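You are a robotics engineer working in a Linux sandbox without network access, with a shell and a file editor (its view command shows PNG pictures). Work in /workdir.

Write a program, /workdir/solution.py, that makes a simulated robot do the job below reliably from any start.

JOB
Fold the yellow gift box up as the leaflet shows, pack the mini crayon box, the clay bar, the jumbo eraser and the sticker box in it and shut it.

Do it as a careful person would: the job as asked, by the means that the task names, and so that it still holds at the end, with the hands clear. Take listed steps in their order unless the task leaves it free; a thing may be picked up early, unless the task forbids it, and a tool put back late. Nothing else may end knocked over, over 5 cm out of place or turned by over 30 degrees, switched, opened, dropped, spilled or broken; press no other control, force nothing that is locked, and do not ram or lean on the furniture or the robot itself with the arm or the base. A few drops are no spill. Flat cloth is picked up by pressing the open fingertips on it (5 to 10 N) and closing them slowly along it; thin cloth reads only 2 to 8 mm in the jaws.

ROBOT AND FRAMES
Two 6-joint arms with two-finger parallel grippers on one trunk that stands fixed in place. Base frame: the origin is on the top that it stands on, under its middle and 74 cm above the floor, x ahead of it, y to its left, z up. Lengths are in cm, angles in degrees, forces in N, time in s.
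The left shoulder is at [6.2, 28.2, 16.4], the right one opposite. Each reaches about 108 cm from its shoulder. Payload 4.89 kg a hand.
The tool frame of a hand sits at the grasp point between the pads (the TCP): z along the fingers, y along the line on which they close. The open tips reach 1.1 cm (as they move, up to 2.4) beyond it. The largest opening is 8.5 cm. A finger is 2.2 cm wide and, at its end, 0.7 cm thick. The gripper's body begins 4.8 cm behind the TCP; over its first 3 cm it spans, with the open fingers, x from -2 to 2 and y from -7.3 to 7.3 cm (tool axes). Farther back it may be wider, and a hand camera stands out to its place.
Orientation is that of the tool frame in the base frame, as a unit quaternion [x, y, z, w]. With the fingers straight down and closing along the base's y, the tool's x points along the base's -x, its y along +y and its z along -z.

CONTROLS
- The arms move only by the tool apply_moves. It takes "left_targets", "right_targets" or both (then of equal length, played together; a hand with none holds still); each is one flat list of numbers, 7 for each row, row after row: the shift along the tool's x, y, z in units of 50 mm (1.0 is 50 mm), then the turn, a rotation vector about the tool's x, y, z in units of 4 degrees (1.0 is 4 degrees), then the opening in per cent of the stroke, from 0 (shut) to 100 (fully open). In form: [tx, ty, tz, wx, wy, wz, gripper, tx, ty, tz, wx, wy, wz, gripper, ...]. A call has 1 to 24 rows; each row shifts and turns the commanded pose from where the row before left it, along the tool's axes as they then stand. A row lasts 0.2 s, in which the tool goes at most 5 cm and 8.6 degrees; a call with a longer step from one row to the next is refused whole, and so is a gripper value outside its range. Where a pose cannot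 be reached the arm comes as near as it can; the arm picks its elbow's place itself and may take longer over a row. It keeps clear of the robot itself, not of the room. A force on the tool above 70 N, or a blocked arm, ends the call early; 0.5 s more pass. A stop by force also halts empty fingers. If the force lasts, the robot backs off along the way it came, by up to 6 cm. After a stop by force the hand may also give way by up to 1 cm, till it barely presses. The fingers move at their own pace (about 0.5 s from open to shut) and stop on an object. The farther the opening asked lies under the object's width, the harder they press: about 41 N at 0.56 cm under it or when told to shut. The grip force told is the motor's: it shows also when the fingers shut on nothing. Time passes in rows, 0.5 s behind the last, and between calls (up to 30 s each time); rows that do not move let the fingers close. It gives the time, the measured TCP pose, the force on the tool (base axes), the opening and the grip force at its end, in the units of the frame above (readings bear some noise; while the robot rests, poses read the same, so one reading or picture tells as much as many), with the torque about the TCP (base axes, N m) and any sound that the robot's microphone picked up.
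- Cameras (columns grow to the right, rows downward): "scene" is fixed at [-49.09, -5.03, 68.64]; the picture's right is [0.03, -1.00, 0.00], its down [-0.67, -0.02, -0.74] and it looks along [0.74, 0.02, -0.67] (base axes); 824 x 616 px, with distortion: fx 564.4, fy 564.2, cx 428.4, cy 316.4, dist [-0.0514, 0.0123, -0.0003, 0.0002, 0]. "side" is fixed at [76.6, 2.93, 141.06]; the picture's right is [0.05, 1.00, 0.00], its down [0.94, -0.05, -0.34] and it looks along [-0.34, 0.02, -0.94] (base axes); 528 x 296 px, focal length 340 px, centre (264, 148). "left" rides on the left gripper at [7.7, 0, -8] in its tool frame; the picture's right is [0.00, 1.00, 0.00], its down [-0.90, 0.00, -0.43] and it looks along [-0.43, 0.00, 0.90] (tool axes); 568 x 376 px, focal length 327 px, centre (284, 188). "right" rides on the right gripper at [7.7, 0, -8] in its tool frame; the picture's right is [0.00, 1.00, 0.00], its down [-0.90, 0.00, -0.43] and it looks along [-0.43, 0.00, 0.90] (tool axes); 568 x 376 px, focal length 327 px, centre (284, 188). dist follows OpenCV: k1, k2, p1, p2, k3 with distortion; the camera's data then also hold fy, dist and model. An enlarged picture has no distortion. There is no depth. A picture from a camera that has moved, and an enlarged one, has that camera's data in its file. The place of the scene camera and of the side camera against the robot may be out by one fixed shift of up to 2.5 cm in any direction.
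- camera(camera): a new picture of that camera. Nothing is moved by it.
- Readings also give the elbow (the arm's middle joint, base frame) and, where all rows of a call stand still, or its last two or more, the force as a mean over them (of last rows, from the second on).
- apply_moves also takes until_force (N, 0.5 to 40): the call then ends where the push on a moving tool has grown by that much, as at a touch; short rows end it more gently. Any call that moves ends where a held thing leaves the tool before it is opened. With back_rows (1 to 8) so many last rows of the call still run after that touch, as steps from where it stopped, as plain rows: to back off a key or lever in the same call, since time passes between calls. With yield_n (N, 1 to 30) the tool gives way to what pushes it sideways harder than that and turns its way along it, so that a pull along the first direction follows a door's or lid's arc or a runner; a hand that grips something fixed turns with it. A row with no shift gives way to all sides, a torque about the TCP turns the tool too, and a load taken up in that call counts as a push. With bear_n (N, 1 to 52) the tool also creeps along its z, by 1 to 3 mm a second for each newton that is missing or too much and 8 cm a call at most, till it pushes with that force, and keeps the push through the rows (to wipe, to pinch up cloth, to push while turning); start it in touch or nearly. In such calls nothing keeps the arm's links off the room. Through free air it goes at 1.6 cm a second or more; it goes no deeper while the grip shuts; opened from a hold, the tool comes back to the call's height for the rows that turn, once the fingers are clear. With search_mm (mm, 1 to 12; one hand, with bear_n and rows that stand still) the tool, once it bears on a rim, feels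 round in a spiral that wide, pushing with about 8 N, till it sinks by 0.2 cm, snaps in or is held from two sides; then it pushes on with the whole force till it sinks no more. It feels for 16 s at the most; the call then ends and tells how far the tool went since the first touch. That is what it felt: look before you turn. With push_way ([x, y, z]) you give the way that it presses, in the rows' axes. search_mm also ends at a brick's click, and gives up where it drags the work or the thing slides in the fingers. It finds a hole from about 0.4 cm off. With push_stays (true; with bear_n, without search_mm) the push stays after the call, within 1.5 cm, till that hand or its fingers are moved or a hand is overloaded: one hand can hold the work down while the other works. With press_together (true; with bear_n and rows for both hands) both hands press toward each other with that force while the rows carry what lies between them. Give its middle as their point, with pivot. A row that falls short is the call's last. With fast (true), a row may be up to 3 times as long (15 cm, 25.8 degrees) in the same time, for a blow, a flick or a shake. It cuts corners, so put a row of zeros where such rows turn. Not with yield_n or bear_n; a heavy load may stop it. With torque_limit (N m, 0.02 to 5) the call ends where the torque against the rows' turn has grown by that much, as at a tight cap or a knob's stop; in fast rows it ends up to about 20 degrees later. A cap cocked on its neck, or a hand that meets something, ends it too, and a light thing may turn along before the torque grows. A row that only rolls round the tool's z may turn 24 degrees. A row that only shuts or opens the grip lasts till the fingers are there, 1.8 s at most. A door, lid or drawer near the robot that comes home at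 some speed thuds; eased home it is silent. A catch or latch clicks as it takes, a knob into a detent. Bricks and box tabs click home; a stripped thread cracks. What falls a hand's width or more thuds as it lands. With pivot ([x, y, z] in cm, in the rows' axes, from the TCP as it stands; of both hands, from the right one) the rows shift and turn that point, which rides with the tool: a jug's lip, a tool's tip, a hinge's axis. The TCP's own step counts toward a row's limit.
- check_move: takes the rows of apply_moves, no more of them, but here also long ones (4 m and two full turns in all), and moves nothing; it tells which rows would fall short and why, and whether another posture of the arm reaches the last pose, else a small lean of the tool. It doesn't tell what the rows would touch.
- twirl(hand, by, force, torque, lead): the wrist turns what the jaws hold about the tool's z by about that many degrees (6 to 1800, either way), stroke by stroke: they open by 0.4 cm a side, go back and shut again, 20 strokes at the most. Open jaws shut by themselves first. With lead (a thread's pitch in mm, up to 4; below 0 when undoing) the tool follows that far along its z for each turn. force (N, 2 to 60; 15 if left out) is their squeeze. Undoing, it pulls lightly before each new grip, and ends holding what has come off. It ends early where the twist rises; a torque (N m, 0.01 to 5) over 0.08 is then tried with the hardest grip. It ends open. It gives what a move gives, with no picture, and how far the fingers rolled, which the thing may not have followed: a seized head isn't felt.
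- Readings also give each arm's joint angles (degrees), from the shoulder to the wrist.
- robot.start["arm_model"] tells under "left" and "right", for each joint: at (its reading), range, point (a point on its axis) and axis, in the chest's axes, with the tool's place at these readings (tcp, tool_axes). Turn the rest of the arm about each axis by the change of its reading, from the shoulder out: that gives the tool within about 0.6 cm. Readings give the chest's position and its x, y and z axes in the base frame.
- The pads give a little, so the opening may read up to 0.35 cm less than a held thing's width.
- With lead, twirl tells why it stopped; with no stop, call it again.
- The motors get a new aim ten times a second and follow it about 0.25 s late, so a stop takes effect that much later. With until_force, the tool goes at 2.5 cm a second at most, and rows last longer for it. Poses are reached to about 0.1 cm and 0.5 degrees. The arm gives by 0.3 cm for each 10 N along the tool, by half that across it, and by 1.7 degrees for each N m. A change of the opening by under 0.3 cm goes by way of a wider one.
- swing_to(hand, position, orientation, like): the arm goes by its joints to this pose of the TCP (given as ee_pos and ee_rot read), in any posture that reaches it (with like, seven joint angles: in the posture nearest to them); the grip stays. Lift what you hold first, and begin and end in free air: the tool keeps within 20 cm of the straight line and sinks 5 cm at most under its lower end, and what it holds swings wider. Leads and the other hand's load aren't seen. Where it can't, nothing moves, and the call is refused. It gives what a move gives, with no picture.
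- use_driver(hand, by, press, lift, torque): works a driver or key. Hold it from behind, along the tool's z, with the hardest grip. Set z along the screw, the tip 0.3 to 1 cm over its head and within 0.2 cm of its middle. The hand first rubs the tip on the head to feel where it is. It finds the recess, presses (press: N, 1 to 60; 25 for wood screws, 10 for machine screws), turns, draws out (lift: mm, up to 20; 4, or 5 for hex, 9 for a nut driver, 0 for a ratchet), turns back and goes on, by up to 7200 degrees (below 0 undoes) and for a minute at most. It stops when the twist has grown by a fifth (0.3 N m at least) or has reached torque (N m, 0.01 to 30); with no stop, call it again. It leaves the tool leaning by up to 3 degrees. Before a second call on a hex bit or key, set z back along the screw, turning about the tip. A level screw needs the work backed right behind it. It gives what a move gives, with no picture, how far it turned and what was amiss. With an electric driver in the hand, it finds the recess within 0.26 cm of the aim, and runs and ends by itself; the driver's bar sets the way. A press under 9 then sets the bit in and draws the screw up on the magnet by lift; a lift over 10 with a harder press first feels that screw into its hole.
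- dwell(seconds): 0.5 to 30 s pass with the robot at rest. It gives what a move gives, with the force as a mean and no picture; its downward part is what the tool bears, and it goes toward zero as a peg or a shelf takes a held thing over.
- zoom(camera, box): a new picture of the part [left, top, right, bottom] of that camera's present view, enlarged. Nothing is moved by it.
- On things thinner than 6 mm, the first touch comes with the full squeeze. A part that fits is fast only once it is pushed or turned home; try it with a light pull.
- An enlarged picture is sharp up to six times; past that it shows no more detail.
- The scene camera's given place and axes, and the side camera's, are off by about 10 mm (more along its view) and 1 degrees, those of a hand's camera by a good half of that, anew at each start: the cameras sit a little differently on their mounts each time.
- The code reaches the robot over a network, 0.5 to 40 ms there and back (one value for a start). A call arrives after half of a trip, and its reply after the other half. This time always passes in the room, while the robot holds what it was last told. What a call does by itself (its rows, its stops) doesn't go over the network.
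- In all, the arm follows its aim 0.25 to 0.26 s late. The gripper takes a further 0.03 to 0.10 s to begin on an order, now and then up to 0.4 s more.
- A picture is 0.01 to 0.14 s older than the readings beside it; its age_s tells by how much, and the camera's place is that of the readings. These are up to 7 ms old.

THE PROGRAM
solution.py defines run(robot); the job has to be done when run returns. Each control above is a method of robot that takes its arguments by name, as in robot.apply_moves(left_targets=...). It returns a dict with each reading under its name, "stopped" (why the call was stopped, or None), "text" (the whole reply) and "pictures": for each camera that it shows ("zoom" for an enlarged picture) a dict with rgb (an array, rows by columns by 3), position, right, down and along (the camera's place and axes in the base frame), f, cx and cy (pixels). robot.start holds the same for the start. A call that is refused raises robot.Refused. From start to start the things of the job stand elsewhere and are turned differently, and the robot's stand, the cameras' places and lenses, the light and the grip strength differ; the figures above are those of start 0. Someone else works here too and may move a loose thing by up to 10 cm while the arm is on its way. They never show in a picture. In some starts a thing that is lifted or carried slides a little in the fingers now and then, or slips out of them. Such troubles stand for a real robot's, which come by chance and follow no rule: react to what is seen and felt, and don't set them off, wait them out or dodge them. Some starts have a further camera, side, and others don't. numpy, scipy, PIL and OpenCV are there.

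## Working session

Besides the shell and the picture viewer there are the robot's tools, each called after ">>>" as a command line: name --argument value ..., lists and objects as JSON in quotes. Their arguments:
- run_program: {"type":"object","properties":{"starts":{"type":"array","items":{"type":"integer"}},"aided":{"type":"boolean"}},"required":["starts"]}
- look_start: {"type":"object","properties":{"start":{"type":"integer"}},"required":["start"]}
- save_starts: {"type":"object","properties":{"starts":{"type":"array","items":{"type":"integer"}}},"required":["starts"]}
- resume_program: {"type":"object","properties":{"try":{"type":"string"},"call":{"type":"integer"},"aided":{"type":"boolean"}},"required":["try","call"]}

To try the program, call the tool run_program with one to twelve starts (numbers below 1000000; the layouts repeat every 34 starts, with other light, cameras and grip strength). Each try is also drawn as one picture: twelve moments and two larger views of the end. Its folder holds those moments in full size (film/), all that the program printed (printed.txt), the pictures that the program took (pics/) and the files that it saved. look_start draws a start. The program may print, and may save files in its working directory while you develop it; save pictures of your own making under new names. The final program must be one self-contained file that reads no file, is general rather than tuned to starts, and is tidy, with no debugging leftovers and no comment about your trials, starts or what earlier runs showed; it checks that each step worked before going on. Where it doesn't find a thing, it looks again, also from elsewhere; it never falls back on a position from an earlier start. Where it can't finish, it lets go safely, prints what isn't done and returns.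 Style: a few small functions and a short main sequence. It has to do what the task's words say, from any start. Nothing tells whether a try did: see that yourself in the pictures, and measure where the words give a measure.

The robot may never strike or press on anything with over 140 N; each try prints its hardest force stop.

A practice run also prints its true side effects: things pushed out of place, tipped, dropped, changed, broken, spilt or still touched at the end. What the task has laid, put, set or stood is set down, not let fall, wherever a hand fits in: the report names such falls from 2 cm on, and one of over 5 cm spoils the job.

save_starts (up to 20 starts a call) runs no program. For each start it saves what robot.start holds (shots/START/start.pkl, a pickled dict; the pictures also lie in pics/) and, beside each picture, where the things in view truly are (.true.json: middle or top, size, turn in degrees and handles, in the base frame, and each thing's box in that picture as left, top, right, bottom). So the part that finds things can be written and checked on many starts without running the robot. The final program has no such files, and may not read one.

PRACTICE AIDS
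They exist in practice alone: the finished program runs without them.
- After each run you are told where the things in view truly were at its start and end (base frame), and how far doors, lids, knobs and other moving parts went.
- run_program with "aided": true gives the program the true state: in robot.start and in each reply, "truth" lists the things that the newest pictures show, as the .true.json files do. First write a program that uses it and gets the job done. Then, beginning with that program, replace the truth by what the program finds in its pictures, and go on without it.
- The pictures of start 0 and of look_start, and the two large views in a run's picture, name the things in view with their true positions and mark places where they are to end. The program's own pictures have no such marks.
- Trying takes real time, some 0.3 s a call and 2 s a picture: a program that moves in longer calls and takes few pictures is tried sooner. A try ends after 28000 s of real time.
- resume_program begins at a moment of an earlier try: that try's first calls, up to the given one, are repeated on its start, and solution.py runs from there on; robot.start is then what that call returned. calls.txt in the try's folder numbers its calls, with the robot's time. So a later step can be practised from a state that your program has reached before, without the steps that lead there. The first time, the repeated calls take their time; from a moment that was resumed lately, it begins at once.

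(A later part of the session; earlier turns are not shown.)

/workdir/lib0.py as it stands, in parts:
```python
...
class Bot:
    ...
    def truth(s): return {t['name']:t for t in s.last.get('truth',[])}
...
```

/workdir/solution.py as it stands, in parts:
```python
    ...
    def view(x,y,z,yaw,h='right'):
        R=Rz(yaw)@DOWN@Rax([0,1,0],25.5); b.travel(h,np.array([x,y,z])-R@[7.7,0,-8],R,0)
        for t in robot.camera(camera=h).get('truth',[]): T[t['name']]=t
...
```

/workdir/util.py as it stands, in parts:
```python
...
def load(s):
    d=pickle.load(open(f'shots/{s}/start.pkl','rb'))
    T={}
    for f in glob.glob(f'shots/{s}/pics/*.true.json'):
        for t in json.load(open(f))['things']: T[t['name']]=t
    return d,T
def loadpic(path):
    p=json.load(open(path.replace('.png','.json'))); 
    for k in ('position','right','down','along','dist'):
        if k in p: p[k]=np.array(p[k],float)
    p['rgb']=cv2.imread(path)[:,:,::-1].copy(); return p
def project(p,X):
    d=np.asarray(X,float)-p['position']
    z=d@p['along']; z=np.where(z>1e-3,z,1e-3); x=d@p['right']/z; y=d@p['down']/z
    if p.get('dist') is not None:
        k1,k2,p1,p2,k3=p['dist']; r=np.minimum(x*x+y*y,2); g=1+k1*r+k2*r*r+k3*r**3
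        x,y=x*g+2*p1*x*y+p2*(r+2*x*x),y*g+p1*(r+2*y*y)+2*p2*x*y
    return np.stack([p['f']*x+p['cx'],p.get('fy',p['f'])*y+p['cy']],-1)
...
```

View /tmp/a.png

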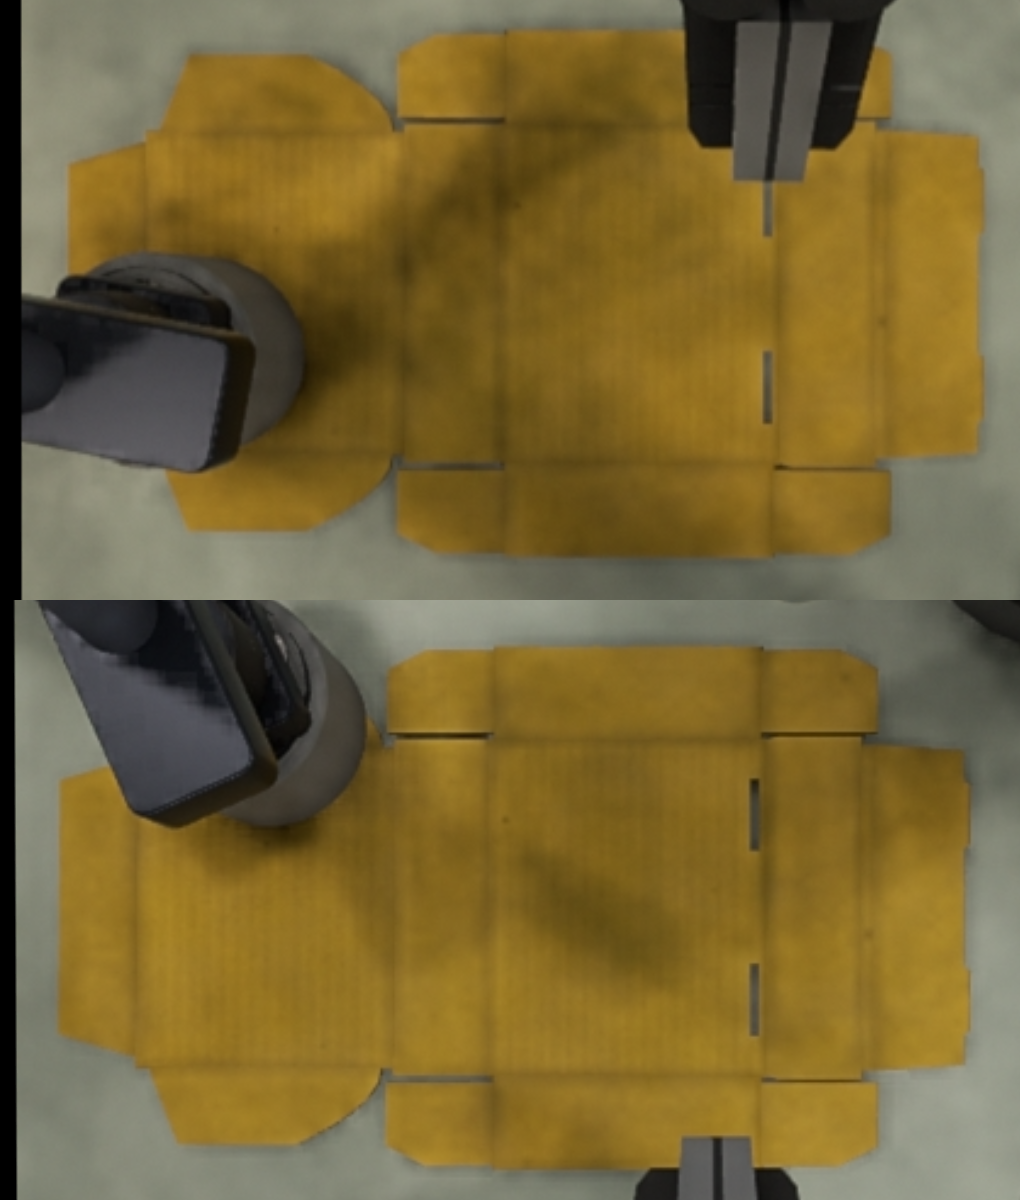

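```bash
cd /workdir && python3 - <<'E'
import cv2,glob,numpy as np
from util import *
ims=[cv2.imread(sorted(glob.glob('runs/039_start25/pics/*_right.png'))[-4])]
n=0
for s in range(34):
    d,T=load(s); p=dict(d['pictures']['scene'])
    for k in ('position','right','down','along'): p[k]=np.array(p[k])
    if abs(p['position'][1])>35 and n<3:
        q=project(p,np.array([[0,0,0],[0,0,20],[0,0,40],[0,0,60]])); im=np.ascontiguousarray(p['rgb'][:,:,::-1])
        for x in q: cv2.circle(im,(int(x[0]),int(x[1])),4,(0,0,255),-1)
        ims.append(cv2.resize(im,(568,376))); n+=1; print(s,p['position'])
cv2.imwrite('/tmp/a.png',np.vstack([np.hstack(ims[:2]),np.hstack(ims[2:4])]))
E
```

```text
2 [ 18.93 140.16 118.86]
12 [45.82 60.57 67.35]
25 [ 36.   154.34 101.6 ]
```

View /tmp/a.png

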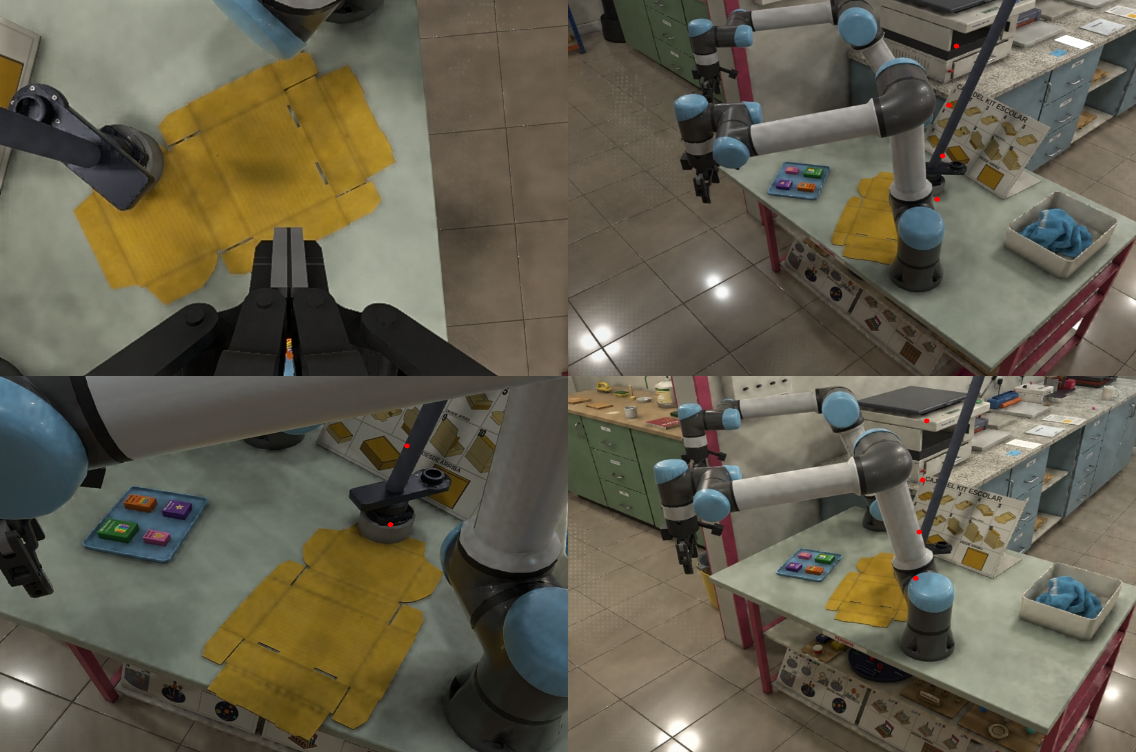

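```bash
cd /workdir && mkdir -p src && cat > src/a_base.py <<'E'
"""Fold the flat gift box as its leaflet shows, pack the four goods and shut it.

Lengths are in cm and angles in degrees. In the box's own frame u points from the
middle of the base panel to the front wall, v to the left of that and z up.
"""
import cv2
import numpy as np
from scipy.optimize import least_squares
from scipy.spatial.transform import Rotation

UP = np.array([0.0, 0.0, 1.0])
STROKE = 8.5


class Trouble(Exception):
    """A step did not work."""


def need(condition, complaint):
    if not condition:
        raise Trouble(complaint)


# ---------------------------------------------------------------- geometry

def unit(angle):
    return np.array([np.cos(np.radians(angle)), np.sin(np.radians(angle)), 0.0])


def wrap(angle, middle=0.0, period=360.0):
    return (angle - middle + period / 2) % period - period / 2 + middle


def about(axis, angle):
    return Rotation.from_rotvec(np.multiply(axis, angle), degrees=True).as_matrix()


def stance(yaw, towards=0.0, lean=0.0):
    """Fingers down, camera on the side opposite to yaw, wrist leaning towards a direction."""
    return about(unit(towards + 90), lean) @ about(UP, yaw) @ np.diag([-1.0, 1.0, -1.0])


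def yaw_and_lean(rotation):
    """The inverse of stance, with the lean as a rotation vector."""
    axis = np.cross(UP, -rotation[:, 2])
    lean = axis / (np.linalg.norm(axis) + 1e-12) * np.degrees(np.arccos(np.clip(-rotation[2, 2], -1, 1)))
    back = -(about(lean, -1) @ rotation)[:, 0]
    return np.degrees(np.arctan2(back[1], back[0])), lean


def tip_length(opening):
    """How far the fingertips reach beyond the TCP."""
    return np.interp(opening / STROKE, [0, .15, .3, .5, .75, 1], [2.39, 2.45, 2.4, 2.22, 1.79, 1.1])


def lowest_corner(rotation):
    """The point of the shut fingertips that touches a level face first, in tool axes."""
    drop = -rotation[2, :2]
    return np.sign(drop) * (abs(drop) > .02) * [1.1, .42]


class Frame:
    """Where a thing lies on the table."""

    def __init__(self, x, y, angle):
        self.pose = np.array([x, y, angle], float)
        self.origin, self.angle, self.axes = np.array([x, y, 0.0]), angle, about(UP, angle)

    def world(self, points):
        return self.origin + np.asarray(points, float) @ self.axes.T

    def local(self, points):
        return (np.asarray(points, float) - self.origin) @ self.axes

    def moved(self, u, v):
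        return Frame(*self.world([u, v, 0])[:2], self.angle)

    def reach(self, point, rotation, opening=0.0, spot=(0, 0)):
        """The waypoint that puts a spot of the fingertips (tool x, y) on a point of this frame."""
        rotation = self.axes @ rotation
        return self.world(point) - rotation @ [*spot, tip_length(opening)], rotation, opening


# ---------------------------------------------------------------- arms

class Arm:
    """One arm. A waypoint is (TCP position, rotation matrix, opening)."""

    def __init__(self, robot, name, middle_yaw, rest):
        self.robot, self.name, self.middle_yaw, self.rest_pose = robot, name, middle_yaw, rest
        self.reply = robot.start
        self.aim = (*self.pose(), min(STROKE, self.gap()))
        self.headroom = 9.0

    def pose(self):
        return (np.array(self.reply[self.name + '_ee_pos']),
                Rotation.from_quat(self.reply[self.name + '_ee_rot']).as_matrix())

    def force(self):
        return np.array(self.reply[self.name + '_ft_force'])

    def gap(self):
        return self.reply[self.name + '_finger_gap']

    def tip(self, spot=(0, 0)):
        position, rotation = self.pose()
        return position + rotation @ [*spot, tip_length(self.aim[2])]

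    def rows(self, path, step, turn):
        """Cut a path into rows for apply_moves, each with the waypoint at which it ends."""
        position, rotation, _ = self.aim
        for goal, facing, opening in path:
            swing = Rotation.from_matrix(rotation.T @ facing).as_rotvec(degrees=True)
            count = int(np.ceil(max(np.linalg.norm(goal - position) / step, np.linalg.norm(swing) / turn, 1e-3)))
            shift, swing = (goal - position) / count, swing / count
            for _ in range(count):
                row = [*(rotation.T @ shift / 5), *(swing / 4), np.clip(opening / STROKE * 100, 0, 100)]
                position, rotation = position + shift, rotation @ about(swing, 1)
                yield row, (position, rotation, opening)

    def follow(self, path, step=4.5, turn=8.0, **options):
        """Go along the waypoints. Tells whether the robot stopped on the way."""
        rows = list(self.rows(path, step, turn))
        for first in range(0, len(rows), 24):
            batch = rows[first:first + 24]
            targets = [float(number) for row, _ in batch for number in row]
            self.reply = self.robot.apply_moves(**{self.name + '_targets': targets}, **options)
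            self.aim = batch[-1][1]
            short = 'out of reach' in self.reply['text']
            free = first + 24 >= len(rows) and np.linalg.norm(self.force()) < 1.6
            if free or short or self.reply['stopped'] or 'bear_n' in options:
                self.aim = (*self.pose(), self.aim[2])
            need(not short, f'the {self.name} arm cannot reach its pose')
            if self.reply['stopped']:
                return True
        return False

    def shift(self, by, **options):
        return self.follow([(self.aim[0] + by, *self.aim[1:])], **options)

    def grip(self, opening):
        self.follow([(*self.aim[:2], opening)] * 2)

    def wait(self, seconds):
        self.reply = self.robot.dwell(seconds=seconds)

    def rise(self, height=None):
        lift = (height or self.headroom) - self.tip()[2]
        if lift > .3:
            self.shift(UP * lift)

    def travel(self, waypoint):
        """A straight move through free air, with the wrist turning the way its joint allows."""
        (yaw0, lean0), (yaw1, lean1) = yaw_and_lean(self.aim[1]), yaw_and_lean(waypoint[1])
        yaw0, yaw1 = wrap(yaw0, self.middle_yaw), wrap(yaw1, self.middle_yaw)
        start, way = self.aim[0], waypoint[0] - self.aim[0]
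        count = int(np.ceil(max(np.hypot(yaw1 - yaw0, np.linalg.norm(lean1 - lean0)) / 7.5, np.linalg.norm(way) / 4.4, 1)))
        return self.follow([(start + way * t, about(lean0 + (lean1 - lean0) * t, 1) @ stance(yaw0 + (yaw1 - yaw0) * t),
                             waypoint[2]) for t in np.arange(1, count + 1) / count])

    def approach(self, waypoint):
        """Rise, pass over everything and come straight down on the waypoint."""
        position, rotation, opening = waypoint
        self.rise()
        self.travel((position + UP * max(0, self.headroom + 2.4 - position[2]), rotation, opening))
        need(not self.follow([waypoint], step=3), f'the {self.name} hand met something on its way down')

    def rest(self):
        self.rise()
        self.travel(self.rest_pose)

    def bear(self, newtons, stay=True):
        self.follow([self.aim] * 4, bear_n=newtons, push_stays=stay, push_way=list(self.aim[1].T @ -UP))

    def hold(self, frame, point, rotation, newtons, spot=None, stay=True):
        """Press the shut fingertips on a point and keep them there."""
        spot = lowest_corner(rotation) if spot is None else spot
        self.approach(frame.reach(np.add(point, UP * .8), rotation, 0, spot))
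        self.shift(UP * -1.7, step=.25, until_force=2)
        self.bear(newtons, stay)
        need(abs(self.tip(spot)[2] - point[2]) < .6, f'the {self.name} hand did not come to bear on the card')
E
cat > src/b_vision.py <<'E'


# ---------------------------------------------------------------- shapes and colours

def mirrored(half):
    return np.array(half + [(u, -v) for u, v in reversed(half)], float)


def oblong(length, width):
    return mirrored([(length / 2, width / 2), (-length / 2, width / 2)])


class Shape:
    """An anticlockwise outline at one height, and points with normals on those sides of it that show."""

    def __init__(self, outline, height, colour, shows=lambda middle: True):
        self.outline, self.height, self.colour = outline, height, colour
        points, normals = [], []
        for a, b in zip(outline, np.roll(outline, -1, axis=0)):
            length = np.linalg.norm(b - a)
            if shows((a + b) / 2):
                for along in np.arange(.6, length - .59, .6):
                    points.append([*(a + (b - a) * along / length), height])
                    normals.append([(b - a)[1] / length, (a - b)[0] / length, 0])
        self.points, self.normals = np.array(points), np.array(normals)


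def yellow(rgb):
    """Above zero on the card."""
    return (np.minimum(rgb[..., 0], rgb[..., 1]) - rgb[..., 2]) / (rgb.sum(-1) + 20) - .16


def blue(rgb):
    """Above zero on the tray."""
    return (rgb[..., 2] - rgb[..., 0]) / (rgb.sum(-1) + 20) - .09


OUTLINE = mirrored([(17.4, 8.05), (12.6, 8.3), (12.9, 8.85), (12.9, 12.2), (11.2, 13.25), (6.9, 13.25), (6.8, 13.45),
                    (-6.8, 13.45), (-6.9, 13.25), (-10.4, 13.25), (-12.3, 12.15), (-12.3, 8.85), (-12.5, 8.3),
                    (-13.1, 9.6), (-14.6, 10.9), (-16.8, 12.1), (-22.95, 12.1), (-24.4, 8.3), (-25.2, 8.3),
                    (-25.2, 7.6), (-29.15, 6.5)])
BLANK = Shape(OUTLINE, .3, yellow)
TRAY = Shape(oblong(20, 17), 1.2, blue)
FINGERS_IN_PICTURE = np.array([(228, 212), (340, 212), (355, 285), (425, 285), (530, 376), (38, 376), (143, 285), (213, 285)])


# ---------------------------------------------------------------- seeing

class View:
    """One picture of a hand camera. A mounting error is three shifts, three turns and a change of focal length."""

    def __init__(self, picture):
        self.picture = picture
        self.rgb = picture['rgb'].astype(np.float32)
        cv2.fillPoly(self.rgb, [FINGERS_IN_PICTURE], (0, 0, 0))

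    def camera(self, error):
        axes = np.array([self.picture[name] for name in ('right', 'down', 'along')], float).T
        return (self.picture['position'] + axes @ error[:3], axes @ about(error[3:6], 1),
                self.picture['f'] * (1 + error[6]), np.array([self.picture['cx'], self.picture['cy']]))

    def pixels(self, points, error):
        position, axes, focal, centre = self.camera(error)
        rays = (points - position) @ axes
        return centre + focal * rays[..., :2] / np.maximum(rays[..., 2:], 1e-3)

    def ground(self, pixels, height, error):
        position, axes, focal, centre = self.camera(error)
        rays = np.c_[(pixels - centre) / focal, np.ones(len(pixels))] @ axes.T
        return position + rays * (height - position[2]) / rays[:, 2:]

    def colours(self, points, error):
        """The colours at a two-dimensional array of points; black where they are not in view."""
        pixels = (self.pixels(points, error) - .5).astype(np.float32)
        return cv2.remap(self.rgb, pixels[..., 0], pixels[..., 1], cv2.INTER_LINEAR)


def grid(centre, radius, height, pitch):
    steps = np.arange(-radius, radius + pitch / 2, pitch)
    x, y = np.meshgrid(centre[0] + steps, centre[1] + steps)
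    return np.dstack([x, y, np.full_like(x, height)])


def best_match(votes, points, outline, margin, angles):
    """The frame at which the outline covers most votes and the band round it fewest, and its score (1 at best)."""
    pitch = points[0, 1, 0] - points[0, 0, 0]
    half = int((np.linalg.norm(outline, axis=1).max() + margin) / pitch) + 1
    band = cv2.getStructuringElement(cv2.MORPH_ELLIPSE, (2 * round(margin / pitch) + 1,) * 2)
    votes = np.pad(votes.astype(np.float32), half)
    best = (-np.inf, None)
    for angle in angles:
        inside = np.zeros((2 * half + 1,) * 2, np.uint8)
        cv2.fillPoly(inside, [np.int32(np.round((outline @ about(UP, angle)[:2, :2].T / pitch + half) * 16))], 1, shift=4)
        ring = cv2.dilate(inside, band) - inside
        scores = cv2.matchTemplate(votes, np.float32(inside / inside.sum() - ring / ring.sum()) / 2, cv2.TM_CCORR)
        _, score, _, (column, row) = cv2.minMaxLoc(scores)
        if score > best[0]:
            best = (score, Frame(*points[row, column, :2], angle))
    return best


class Eye:
    """The right hand's camera. It learns its mounting error from the flat things of known size that it sees."""

    SPREAD = np.array([.5, .5, .5, .5, .5, .5, .005])

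    def __init__(self, arm):
        self.arm, self.error, self.sightings = arm, np.zeros(7), []

    def look(self, x, y, height, yaw, tilt=14.0):
        """A picture from a camera position. At a tilt of 14 the place below shows clear of the fingers."""
        rotation = stance(yaw, yaw + 180, tilt)
        self.arm.rise()
        self.arm.travel((np.array([x, y, height]) - rotation @ [7.7, 0, -8], rotation, 0))
        self.arm.wait(.5)
        return View(self.arm.robot.camera(camera=self.arm.name)['pictures'][self.arm.name])

    def search(self, view, shape, centre, radius, angles):
        """The rough frame of a shape, or None."""
        points = grid(centre, radius + np.abs(shape.outline).max(), shape.height, .5)
        rgb = view.colours(points, self.error)
        votes = np.where(shape.colour(rgb) > 0, 1, -1) * (rgb.max(-1) > 45)
        score, frame = best_match(votes, points, shape.outline, 2, angles)
        return frame if score > .35 else None

    def edges(self, view, shape, frame, span):
        """Where the shape's sides really are in the picture: the indices of its points, and their pixels."""
        offsets = np.arange(-span - .5, span + .51, .05)
        lines = frame.world(shape.points[:, None] + offsets[:, None] * shape.normals[:, None])
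        rgb = view.colours(lines, self.error)
        level, light = shape.colour(rgb), rgb.sum(-1)
        found, places = [], []
        for i in range(len(lines)):
            steps = [k for k in range(10, len(offsets) - 11) if level[i, k] > 0 >= level[i, k + 1]
                     and level[i, k - 10:k].min() > 0 > level[i, k + 2:k + 11].max()
                     and light[i, k + 10] > .6 * light[i, k - 10]]
            if steps:
                k = min(steps, key=lambda k: abs(offsets[k]))
                found.append(i)
                places.append(lines[i, k] + (lines[i, k + 1] - lines[i, k]) * level[i, k] / (level[i, k] - level[i, k + 1]))
        return found, view.pixels(np.reshape(places, (-1, 3)), self.error)

    @staticmethod
    def misfit(sighting, pose, error):
        shape, traces = sighting
        return np.concatenate([((Frame(*pose).local(view.ground(pixels, shape.height, error)) - shape.points[found])
                                * shape.normals[found]).sum(1) for view, found, pixels in traces]) / .15

    def fit(self, views, shape, frame, learn=False):
        """The exact frame of a shape from a rough one, or None if it is not there."""
        for span in (1.6, .8, .4):
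            sighting = (shape, [(view, *self.edges(view, shape, frame, span)) for view in views])
            if sum(len(found) for _, found, _ in sighting[1]) < .3 * len(shape.points):
                return None
            known = (self.sightings if learn else []) + [(sighting, frame.pose)]
            before, spread = (np.zeros(7), self.SPREAD) if learn else (self.error, self.SPREAD * 1e-3)

            def residuals(x):
                misfits = [self.misfit(seen, pose, before + x[:7] * spread)
                           for (seen, _), pose in zip(known, x[7:].reshape(-1, 3))]
                return np.concatenate([x[:7], *(.5 * m / (1 + m * m) ** .25 for m in misfits)])

            x = least_squares(residuals, np.r_[(self.error - before) / spread, np.ravel([pose for _, pose in known])]).x
            self.error, frame = before + x[:7] * spread, Frame(*x[-3:])
        if learn:
            self.sightings = self.sightings[-3:] + [(sighting, frame.pose)]
        return frame
E
cat > t1.py <<'E'
from util import *
import time
exec(open('src/a_base.py').read()+open('src/b_vision.py').read())
np.set_printoptions(precision=2,suppress=True,linewidth=200)
res=[]
for s in (20,25,21,33,6,19,29,44):
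    V=[View(loadpic(f)) for f in sorted(glob.glob(f'runs/039_start{s}/pics/*_right.png'))[-5:]]; T=json.load(open(f'runs/039_start{s}/truth.json'))
    e=Eye(None); t=T['blue goods tray']; tt=np.r_[t['centre'][:2],t['yaw']]; t=T['yellow gift box']; tb=np.r_[t['centre'][:2],t['yaw']-90]
    t0=time.time(); f=e.search(V[0],TRAY,(38,-8),35,range(0,180,4)); d=f.pose-tt; d[2]=wrap(d[2],0,180); print(s,'tray',d,end=' ')
    f=e.fit([V[0],V[4]],TRAY,f,True); d=f.pose-tt; d[2]=wrap(d[2],0,180); print(d,e.error,round(time.time()-t0,1))
    e=Eye(None)
    t0=time.time(); f=e.search(V[1],BLANK,(15,15),25,range(-150,210,4)); print('   blank',f.pose-tb,end=' ')
    f=e.fit(V[1:2],BLANK,f,True); print(f.pose-tb,end=' '); e.sightings=[]
    f=e.fit(V[1:4],BLANK,f,True); print(f.pose-tb,e.error*[1,1,1,1,1,1,100],round(time.time()-t0,1))
    sg=e.sightings[-1][0]; m=e.misfit(sg,f.pose,e.error)*.15; idx=np.concatenate([x[1] for x in sg[1]]); res.append((idx,m))
idx=np.concatenate([r[0] for r in res]); m=np.concatenate([r[1] for r in res]); P=BLANK.points[idx]; N=BLANK.normals[idx]
key=[(round(n[0],2),round(abs(n[1]),2),int(np.digitize(p[0],[-25,-12.4,-6.85,6.85,12.95]))) for p,n in zip(P,N)]
for k in sorted(set(key),key=lambda k:k[2]):
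    x=m[[q==k for q in key]]; print(k,len(x),round(np.median(x),2),round(x.std(),2),end=' | ')
E
python3 t1.py
```

```text
20 tray [-0.2 -0.3  1. ] [-0.    0.23 -0.46] [ 0.44 -0.09 -0.42  0.14 -0.27  0.   -0.01] 0.1
   blank [-0.15 -0.45 -1.  ] [ 0.05 -0.09 -0.63] [ 0.02  0.19 -0.87] [ 0.14 -0.24 -0.16 -0.09  0.01  0.18 -0.02] 0.2
25 tray [ 0.6 -0.7  1. ] [-0.04 -0.05  0.1 ] [-0.13 -0.04 -1.15  0.15 -0.24  0.   -0.01] 0.1
   blank [ 0.45 -0.25  0.  ] [ 0.22  0.13 -0.09] [-0.01 -0.11 -0.02] [-0.25  0.03 -0.94  0.25 -0.05 -0.01 -0.53] 0.2
21 tray [ 0.9  0.  -2. ] [ 0.07  0.02 -0.76] [-0.46  0.09 -0.51 -0.03 -0.38  0.   -0.  ] 0.1
   blank [0.65 0.65 1.  ] [0.44 0.7  0.21] [-0.02 -0.01  0.15] [-0.56  0.09 -0.44 -0.09 -0.26  0.02 -0.2 ] 0.2
33 tray [-0.5 -0.3  0. ] [-0.11  0.17  0.02] [ 0.78 -0.32 -0.34  0.26 -0.21  0.03 -0.  ] 0.1
   blank [-0.05 -1.05 -1.  ] [-0.16 -0.67 -0.76] [-0.08  0.01 -0.66] [ 0.42 -0.32 -0.04  0.2   0.07 -0.07 -0.02] 0.2
6 tray [-0.8  0.1 -2. ] [-0.11  0.13 -0.33] [ 0.15 -0.14 -0.16 -0.22  0.36  0.03 -0.  ] 0.1
   blank [-0.35 -0.25 -1.  ] [-0.27  0.1   0.21] [-0.11  0.13 -0.2 ] [ 0.21 -0.11  0.03 -0.25  0.31  0.39 -0.  ] 0.2
19 tray [-1.1  0.   0. ] [ 0.15 -0.17 -0.21] [ 0.28 -0.24 -1.06  0.03  0.81 -0.01 -0.01] 0.1
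   blank [-0.85 -0.85  0.  ] [-0.61 -0.97 -0.28] [-0.21  0.01 -0.16] [ 0.8  -0.25 -0.73  0.08  0.26 -0.07 -0.38] 0.2
29 tray [-0.5  1.  -1. ] [-0.08  0.13 -0.5 ] [ 0.25  0.35  0.32 -0.39  0.28 -0.05  0.  ] 0.1
   blank [-1.15  0.25  0.  ] [-0.69  0.39 -0.3 ] [-0.29  0.14 -0.39] [ 0.06  0.28  0.1  -0.54  0.5   0.05 -0.  ] 0.2
44 tray [-0.4 -0.1  0. ] [-0.   -0.15  0.18] [ 0.04 -0.25  0.75 -0.27  0.3   0.03  0.  ] 0.1
   blank [-0.75 -1.05 -2.  ] [-0.35 -0.08 -0.02] [-0.06 -0.17 -0.11] [0.03 0.09 0.61 0.09 0.54 0.12 0.14] 0.2
(np.float64(-0.27), np.float64(0.96), 0) 101 0.01 0.04 | (np.float64(-1.0), np.float64(0.0), 0) 150 0.0 0.06 | (np.float64(-0.93), np.float64(0.36), 1) 104 0.06 0.04 | (np.float64(0.91), np.float64(0.42), 1) 30 0.03 0.06 | (np.float64(0.48), np.float64(0.88), 1) 71 0.0 0.04 | (np.float64(0.65), np.float64(0.76), 1) 53 0.02 0.05 | (np.float64(0.0), np.float64(1.0), 1) 195 0.03 0.03 | (np.float64(-0.5), np.float64(0.87), 2) 54 -0.0 0.05 | (np.float64(0.0), np.float64(1.0), 2) 105 -0.01 0.04 | (np.float64(-1.0), np.float64(0.0), 2) 130 -0.05 0.06 | (np.float64(0.0), np.float64(1.0), 3) 531 -0.03 0.04 | (np.float64(0.0), np.float64(1.0), 4) 143 -0.02 0.05 | (np.float64(1.0), np.float64(0.0), 4) 106 -0.03 0.04 | (np.float64(0.53), np.float64(0.85), 4) 51 -0.04 0.05 | (np.float64(1.0), np.float64(0.0), 5) 320 -0.03 0.14 | (np.float64(0.05), np.float64(1.0), 5) 179 0.02 0.05 | 
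```

```bash
cd /workdir; ls; ls src; cat src/a_base.py
```

```text
cmrows.pkl
fitcol.py
kin.py
lay.py
leaf.py
lib.py
lib0.py
lib_aided.py
mont.py
o1.py
o2.py
o3.py
o4.py
pics
runs
shots
solution.py
src
start0
survey.py
t1.py
util.py
a_base.py
b_vision.py
"""Fold the flat gift box as its leaflet shows, pack the four goods and shut it.

Lengths are in cm and angles in degrees. In the box's own frame u points from the
middle of the base panel to the front wall, v to the left of that and z up.
"""
import cv2
import numpy as np
from scipy.optimize import least_squares
from scipy.spatial.transform import Rotation

UP = np.array([0.0, 0.0, 1.0])
STROKE = 8.5


class Trouble(Exception):
    """A step did not work."""


def need(condition, complaint):
    if not condition:
        raise Trouble(complaint)


# ---------------------------------------------------------------- geometry

def unit(angle):
    return np.array([np.cos(np.radians(angle)), np.sin(np.radians(angle)), 0.0])


def wrap(angle, middle=0.0, period=360.0):
    return (angle - middle + period / 2) % period - period / 2 + middle


def about(axis, angle):
    return Rotation.from_rotvec(np.multiply(axis, angle), degrees=True).as_matrix()


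def stance(yaw, towards=0.0, lean=0.0):
    """Fingers down, camera on the side opposite to yaw, wrist leaning towards a direction."""
    return about(unit(towards + 90), lean) @ about(UP, yaw) @ np.diag([-1.0, 1.0, -1.0])


def yaw_and_lean(rotation):
    """The inverse of stance, with the lean as a rotation vector."""
    axis = np.cross(UP, -rotation[:, 2])
    lean = axis / (np.linalg.norm(axis) + 1e-12) * np.degrees(np.arccos(np.clip(-rotation[2, 2], -1, 1)))
    back = -(about(lean, -1) @ rotation)[:, 0]
    return np.degrees(np.arctan2(back[1], back[0])), lean


def tip_length(opening):
    """How far the fingertips reach beyond the TCP."""
    return np.interp(opening / STROKE, [0, .15, .3, .5, .75, 1], [2.39, 2.45, 2.4, 2.22, 1.79, 1.1])


def lowest_corner(rotation):
    """The point of the shut fingertips that touches a level face first, in tool axes."""
    drop = -rotation[2, :2]
    return np.sign(drop) * (abs(drop) > .02) * [1.1, .42]


class Frame:
    """Where a thing lies on the table."""

    def __init__(self, x, y, angle):
        self.pose = np.array([x, y, angle], float)
        self.origin, self.angle, self.axes = np.array([x, y, 0.0]), angle, about(UP, angle)

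    def world(self, points):
        return self.origin + np.asarray(points, float) @ self.axes.T

    def local(self, points):
        return (np.asarray(points, float) - self.origin) @ self.axes

    def moved(self, u, v):
        return Frame(*self.world([u, v, 0])[:2], self.angle)

    def reach(self, point, rotation, opening=0.0, spot=(0, 0)):
        """The waypoint that puts a spot of the fingertips (tool x, y) on a point of this frame."""
        rotation = self.axes @ rotation
        return self.world(point) - rotation @ [*spot, tip_length(opening)], rotation, opening


# ---------------------------------------------------------------- arms

class Arm:
    """One arm. A waypoint is (TCP position, rotation matrix, opening)."""

    def __init__(self, robot, name, middle_yaw, rest):
        self.robot, self.name, self.middle_yaw, self.rest_pose = robot, name, middle_yaw, rest
        self.reply = robot.start
        self.aim = (*self.pose(), min(STROKE, self.gap()))
        self.headroom = 9.0

    def pose(self):
        return (np.array(self.reply[self.name + '_ee_pos']),
                Rotation.from_quat(self.reply[self.name + '_ee_rot']).as_matrix())

    def force(self):
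        return np.array(self.reply[self.name + '_ft_force'])

    def gap(self):
        return self.reply[self.name + '_finger_gap']

    def tip(self, spot=(0, 0)):
        position, rotation = self.pose()
        return position + rotation @ [*spot, tip_length(self.aim[2])]

    def rows(self, path, step, turn):
        """Cut a path into rows for apply_moves, each with the waypoint at which it ends."""
        position, rotation, _ = self.aim
        for goal, facing, opening in path:
            swing = Rotation.from_matrix(rotation.T @ facing).as_rotvec(degrees=True)
            count = int(np.ceil(max(np.linalg.norm(goal - position) / step, np.linalg.norm(swing) / turn, 1e-3)))
            shift, swing = (goal - position) / count, swing / count
            for _ in range(count):
                row = [*(rotation.T @ shift / 5), *(swing / 4), np.clip(opening / STROKE * 100, 0, 100)]
                position, rotation = position + shift, rotation @ about(swing, 1)
                yield row, (position, rotation, opening)

    def follow(self, path, step=4.5, turn=8.0, **options):
        """Go along the waypoints. Tells whether the robot stopped on the way."""
        rows = list(self.rows(path, step, turn))
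        for first in range(0, len(rows), 24):
            batch = rows[first:first + 24]
            targets = [float(number) for row, _ in batch for number in row]
            self.reply = self.robot.apply_moves(**{self.name + '_targets': targets}, **options)
            self.aim = batch[-1][1]
            short = 'out of reach' in self.reply['text']
            free = first + 24 >= len(rows) and np.linalg.norm(self.force()) < 1.6
            if free or short or self.reply['stopped'] or 'bear_n' in options:
                self.aim = (*self.pose(), self.aim[2])
            need(not short, f'the {self.name} arm cannot reach its pose')
            if self.reply['stopped']:
                return True
        return False

    def shift(self, by, **options):
        return self.follow([(self.aim[0] + by, *self.aim[1:])], **options)

    def grip(self, opening):
        self.follow([(*self.aim[:2], opening)] * 2)

    def wait(self, seconds):
        self.reply = self.robot.dwell(seconds=seconds)

    def rise(self, height=None):
        lift = (height or self.headroom) - self.tip()[2]
        if lift > .3:
            self.shift(UP * lift)

    def travel(self, waypoint):
        """A straight move through free air, with the wrist turning the way its joint allows."""
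        (yaw0, lean0), (yaw1, lean1) = yaw_and_lean(self.aim[1]), yaw_and_lean(waypoint[1])
        yaw0, yaw1 = wrap(yaw0, self.middle_yaw), wrap(yaw1, self.middle_yaw)
        start, way = self.aim[0], waypoint[0] - self.aim[0]
        count = int(np.ceil(max(np.hypot(yaw1 - yaw0, np.linalg.norm(lean1 - lean0)) / 7.5, np.linalg.norm(way) / 4.4, 1)))
        return self.follow([(start + way * t, about(lean0 + (lean1 - lean0) * t, 1) @ stance(yaw0 + (yaw1 - yaw0) * t),
                             waypoint[2]) for t in np.arange(1, count + 1) / count])

    def approach(self, waypoint):
        """Rise, pass over everything and come straight down on the waypoint."""
        position, rotation, opening = waypoint
        self.rise()
        self.travel((position + UP * max(0, self.headroom + 2.4 - position[2]), rotation, opening))
        need(not self.follow([waypoint], step=3), f'the {self.name} hand met something on its way down')

    def rest(self):
        self.rise()
        self.travel(self.rest_pose)

    def bear(self, newtons, stay=True):
        self.follow([self.aim] * 4, bear_n=newtons, push_stays=stay, push_way=list(self.aim[1].T @ -UP))

    def hold(self, frame, point, rotation, newtons, spot=None, stay=True):
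        """Press the shut fingertips on a point and keep them there."""
        spot = lowest_corner(rotation) if spot is None else spot
        self.approach(frame.reach(np.add(point, UP * .8), rotation, 0, spot))
        self.shift(UP * -1.7, step=.25, until_force=2)
        self.bear(newtons, stay)
        need(abs(self.tip(spot)[2] - point[2]) < .6, f'the {self.name} hand did not come to bear on the card')
```

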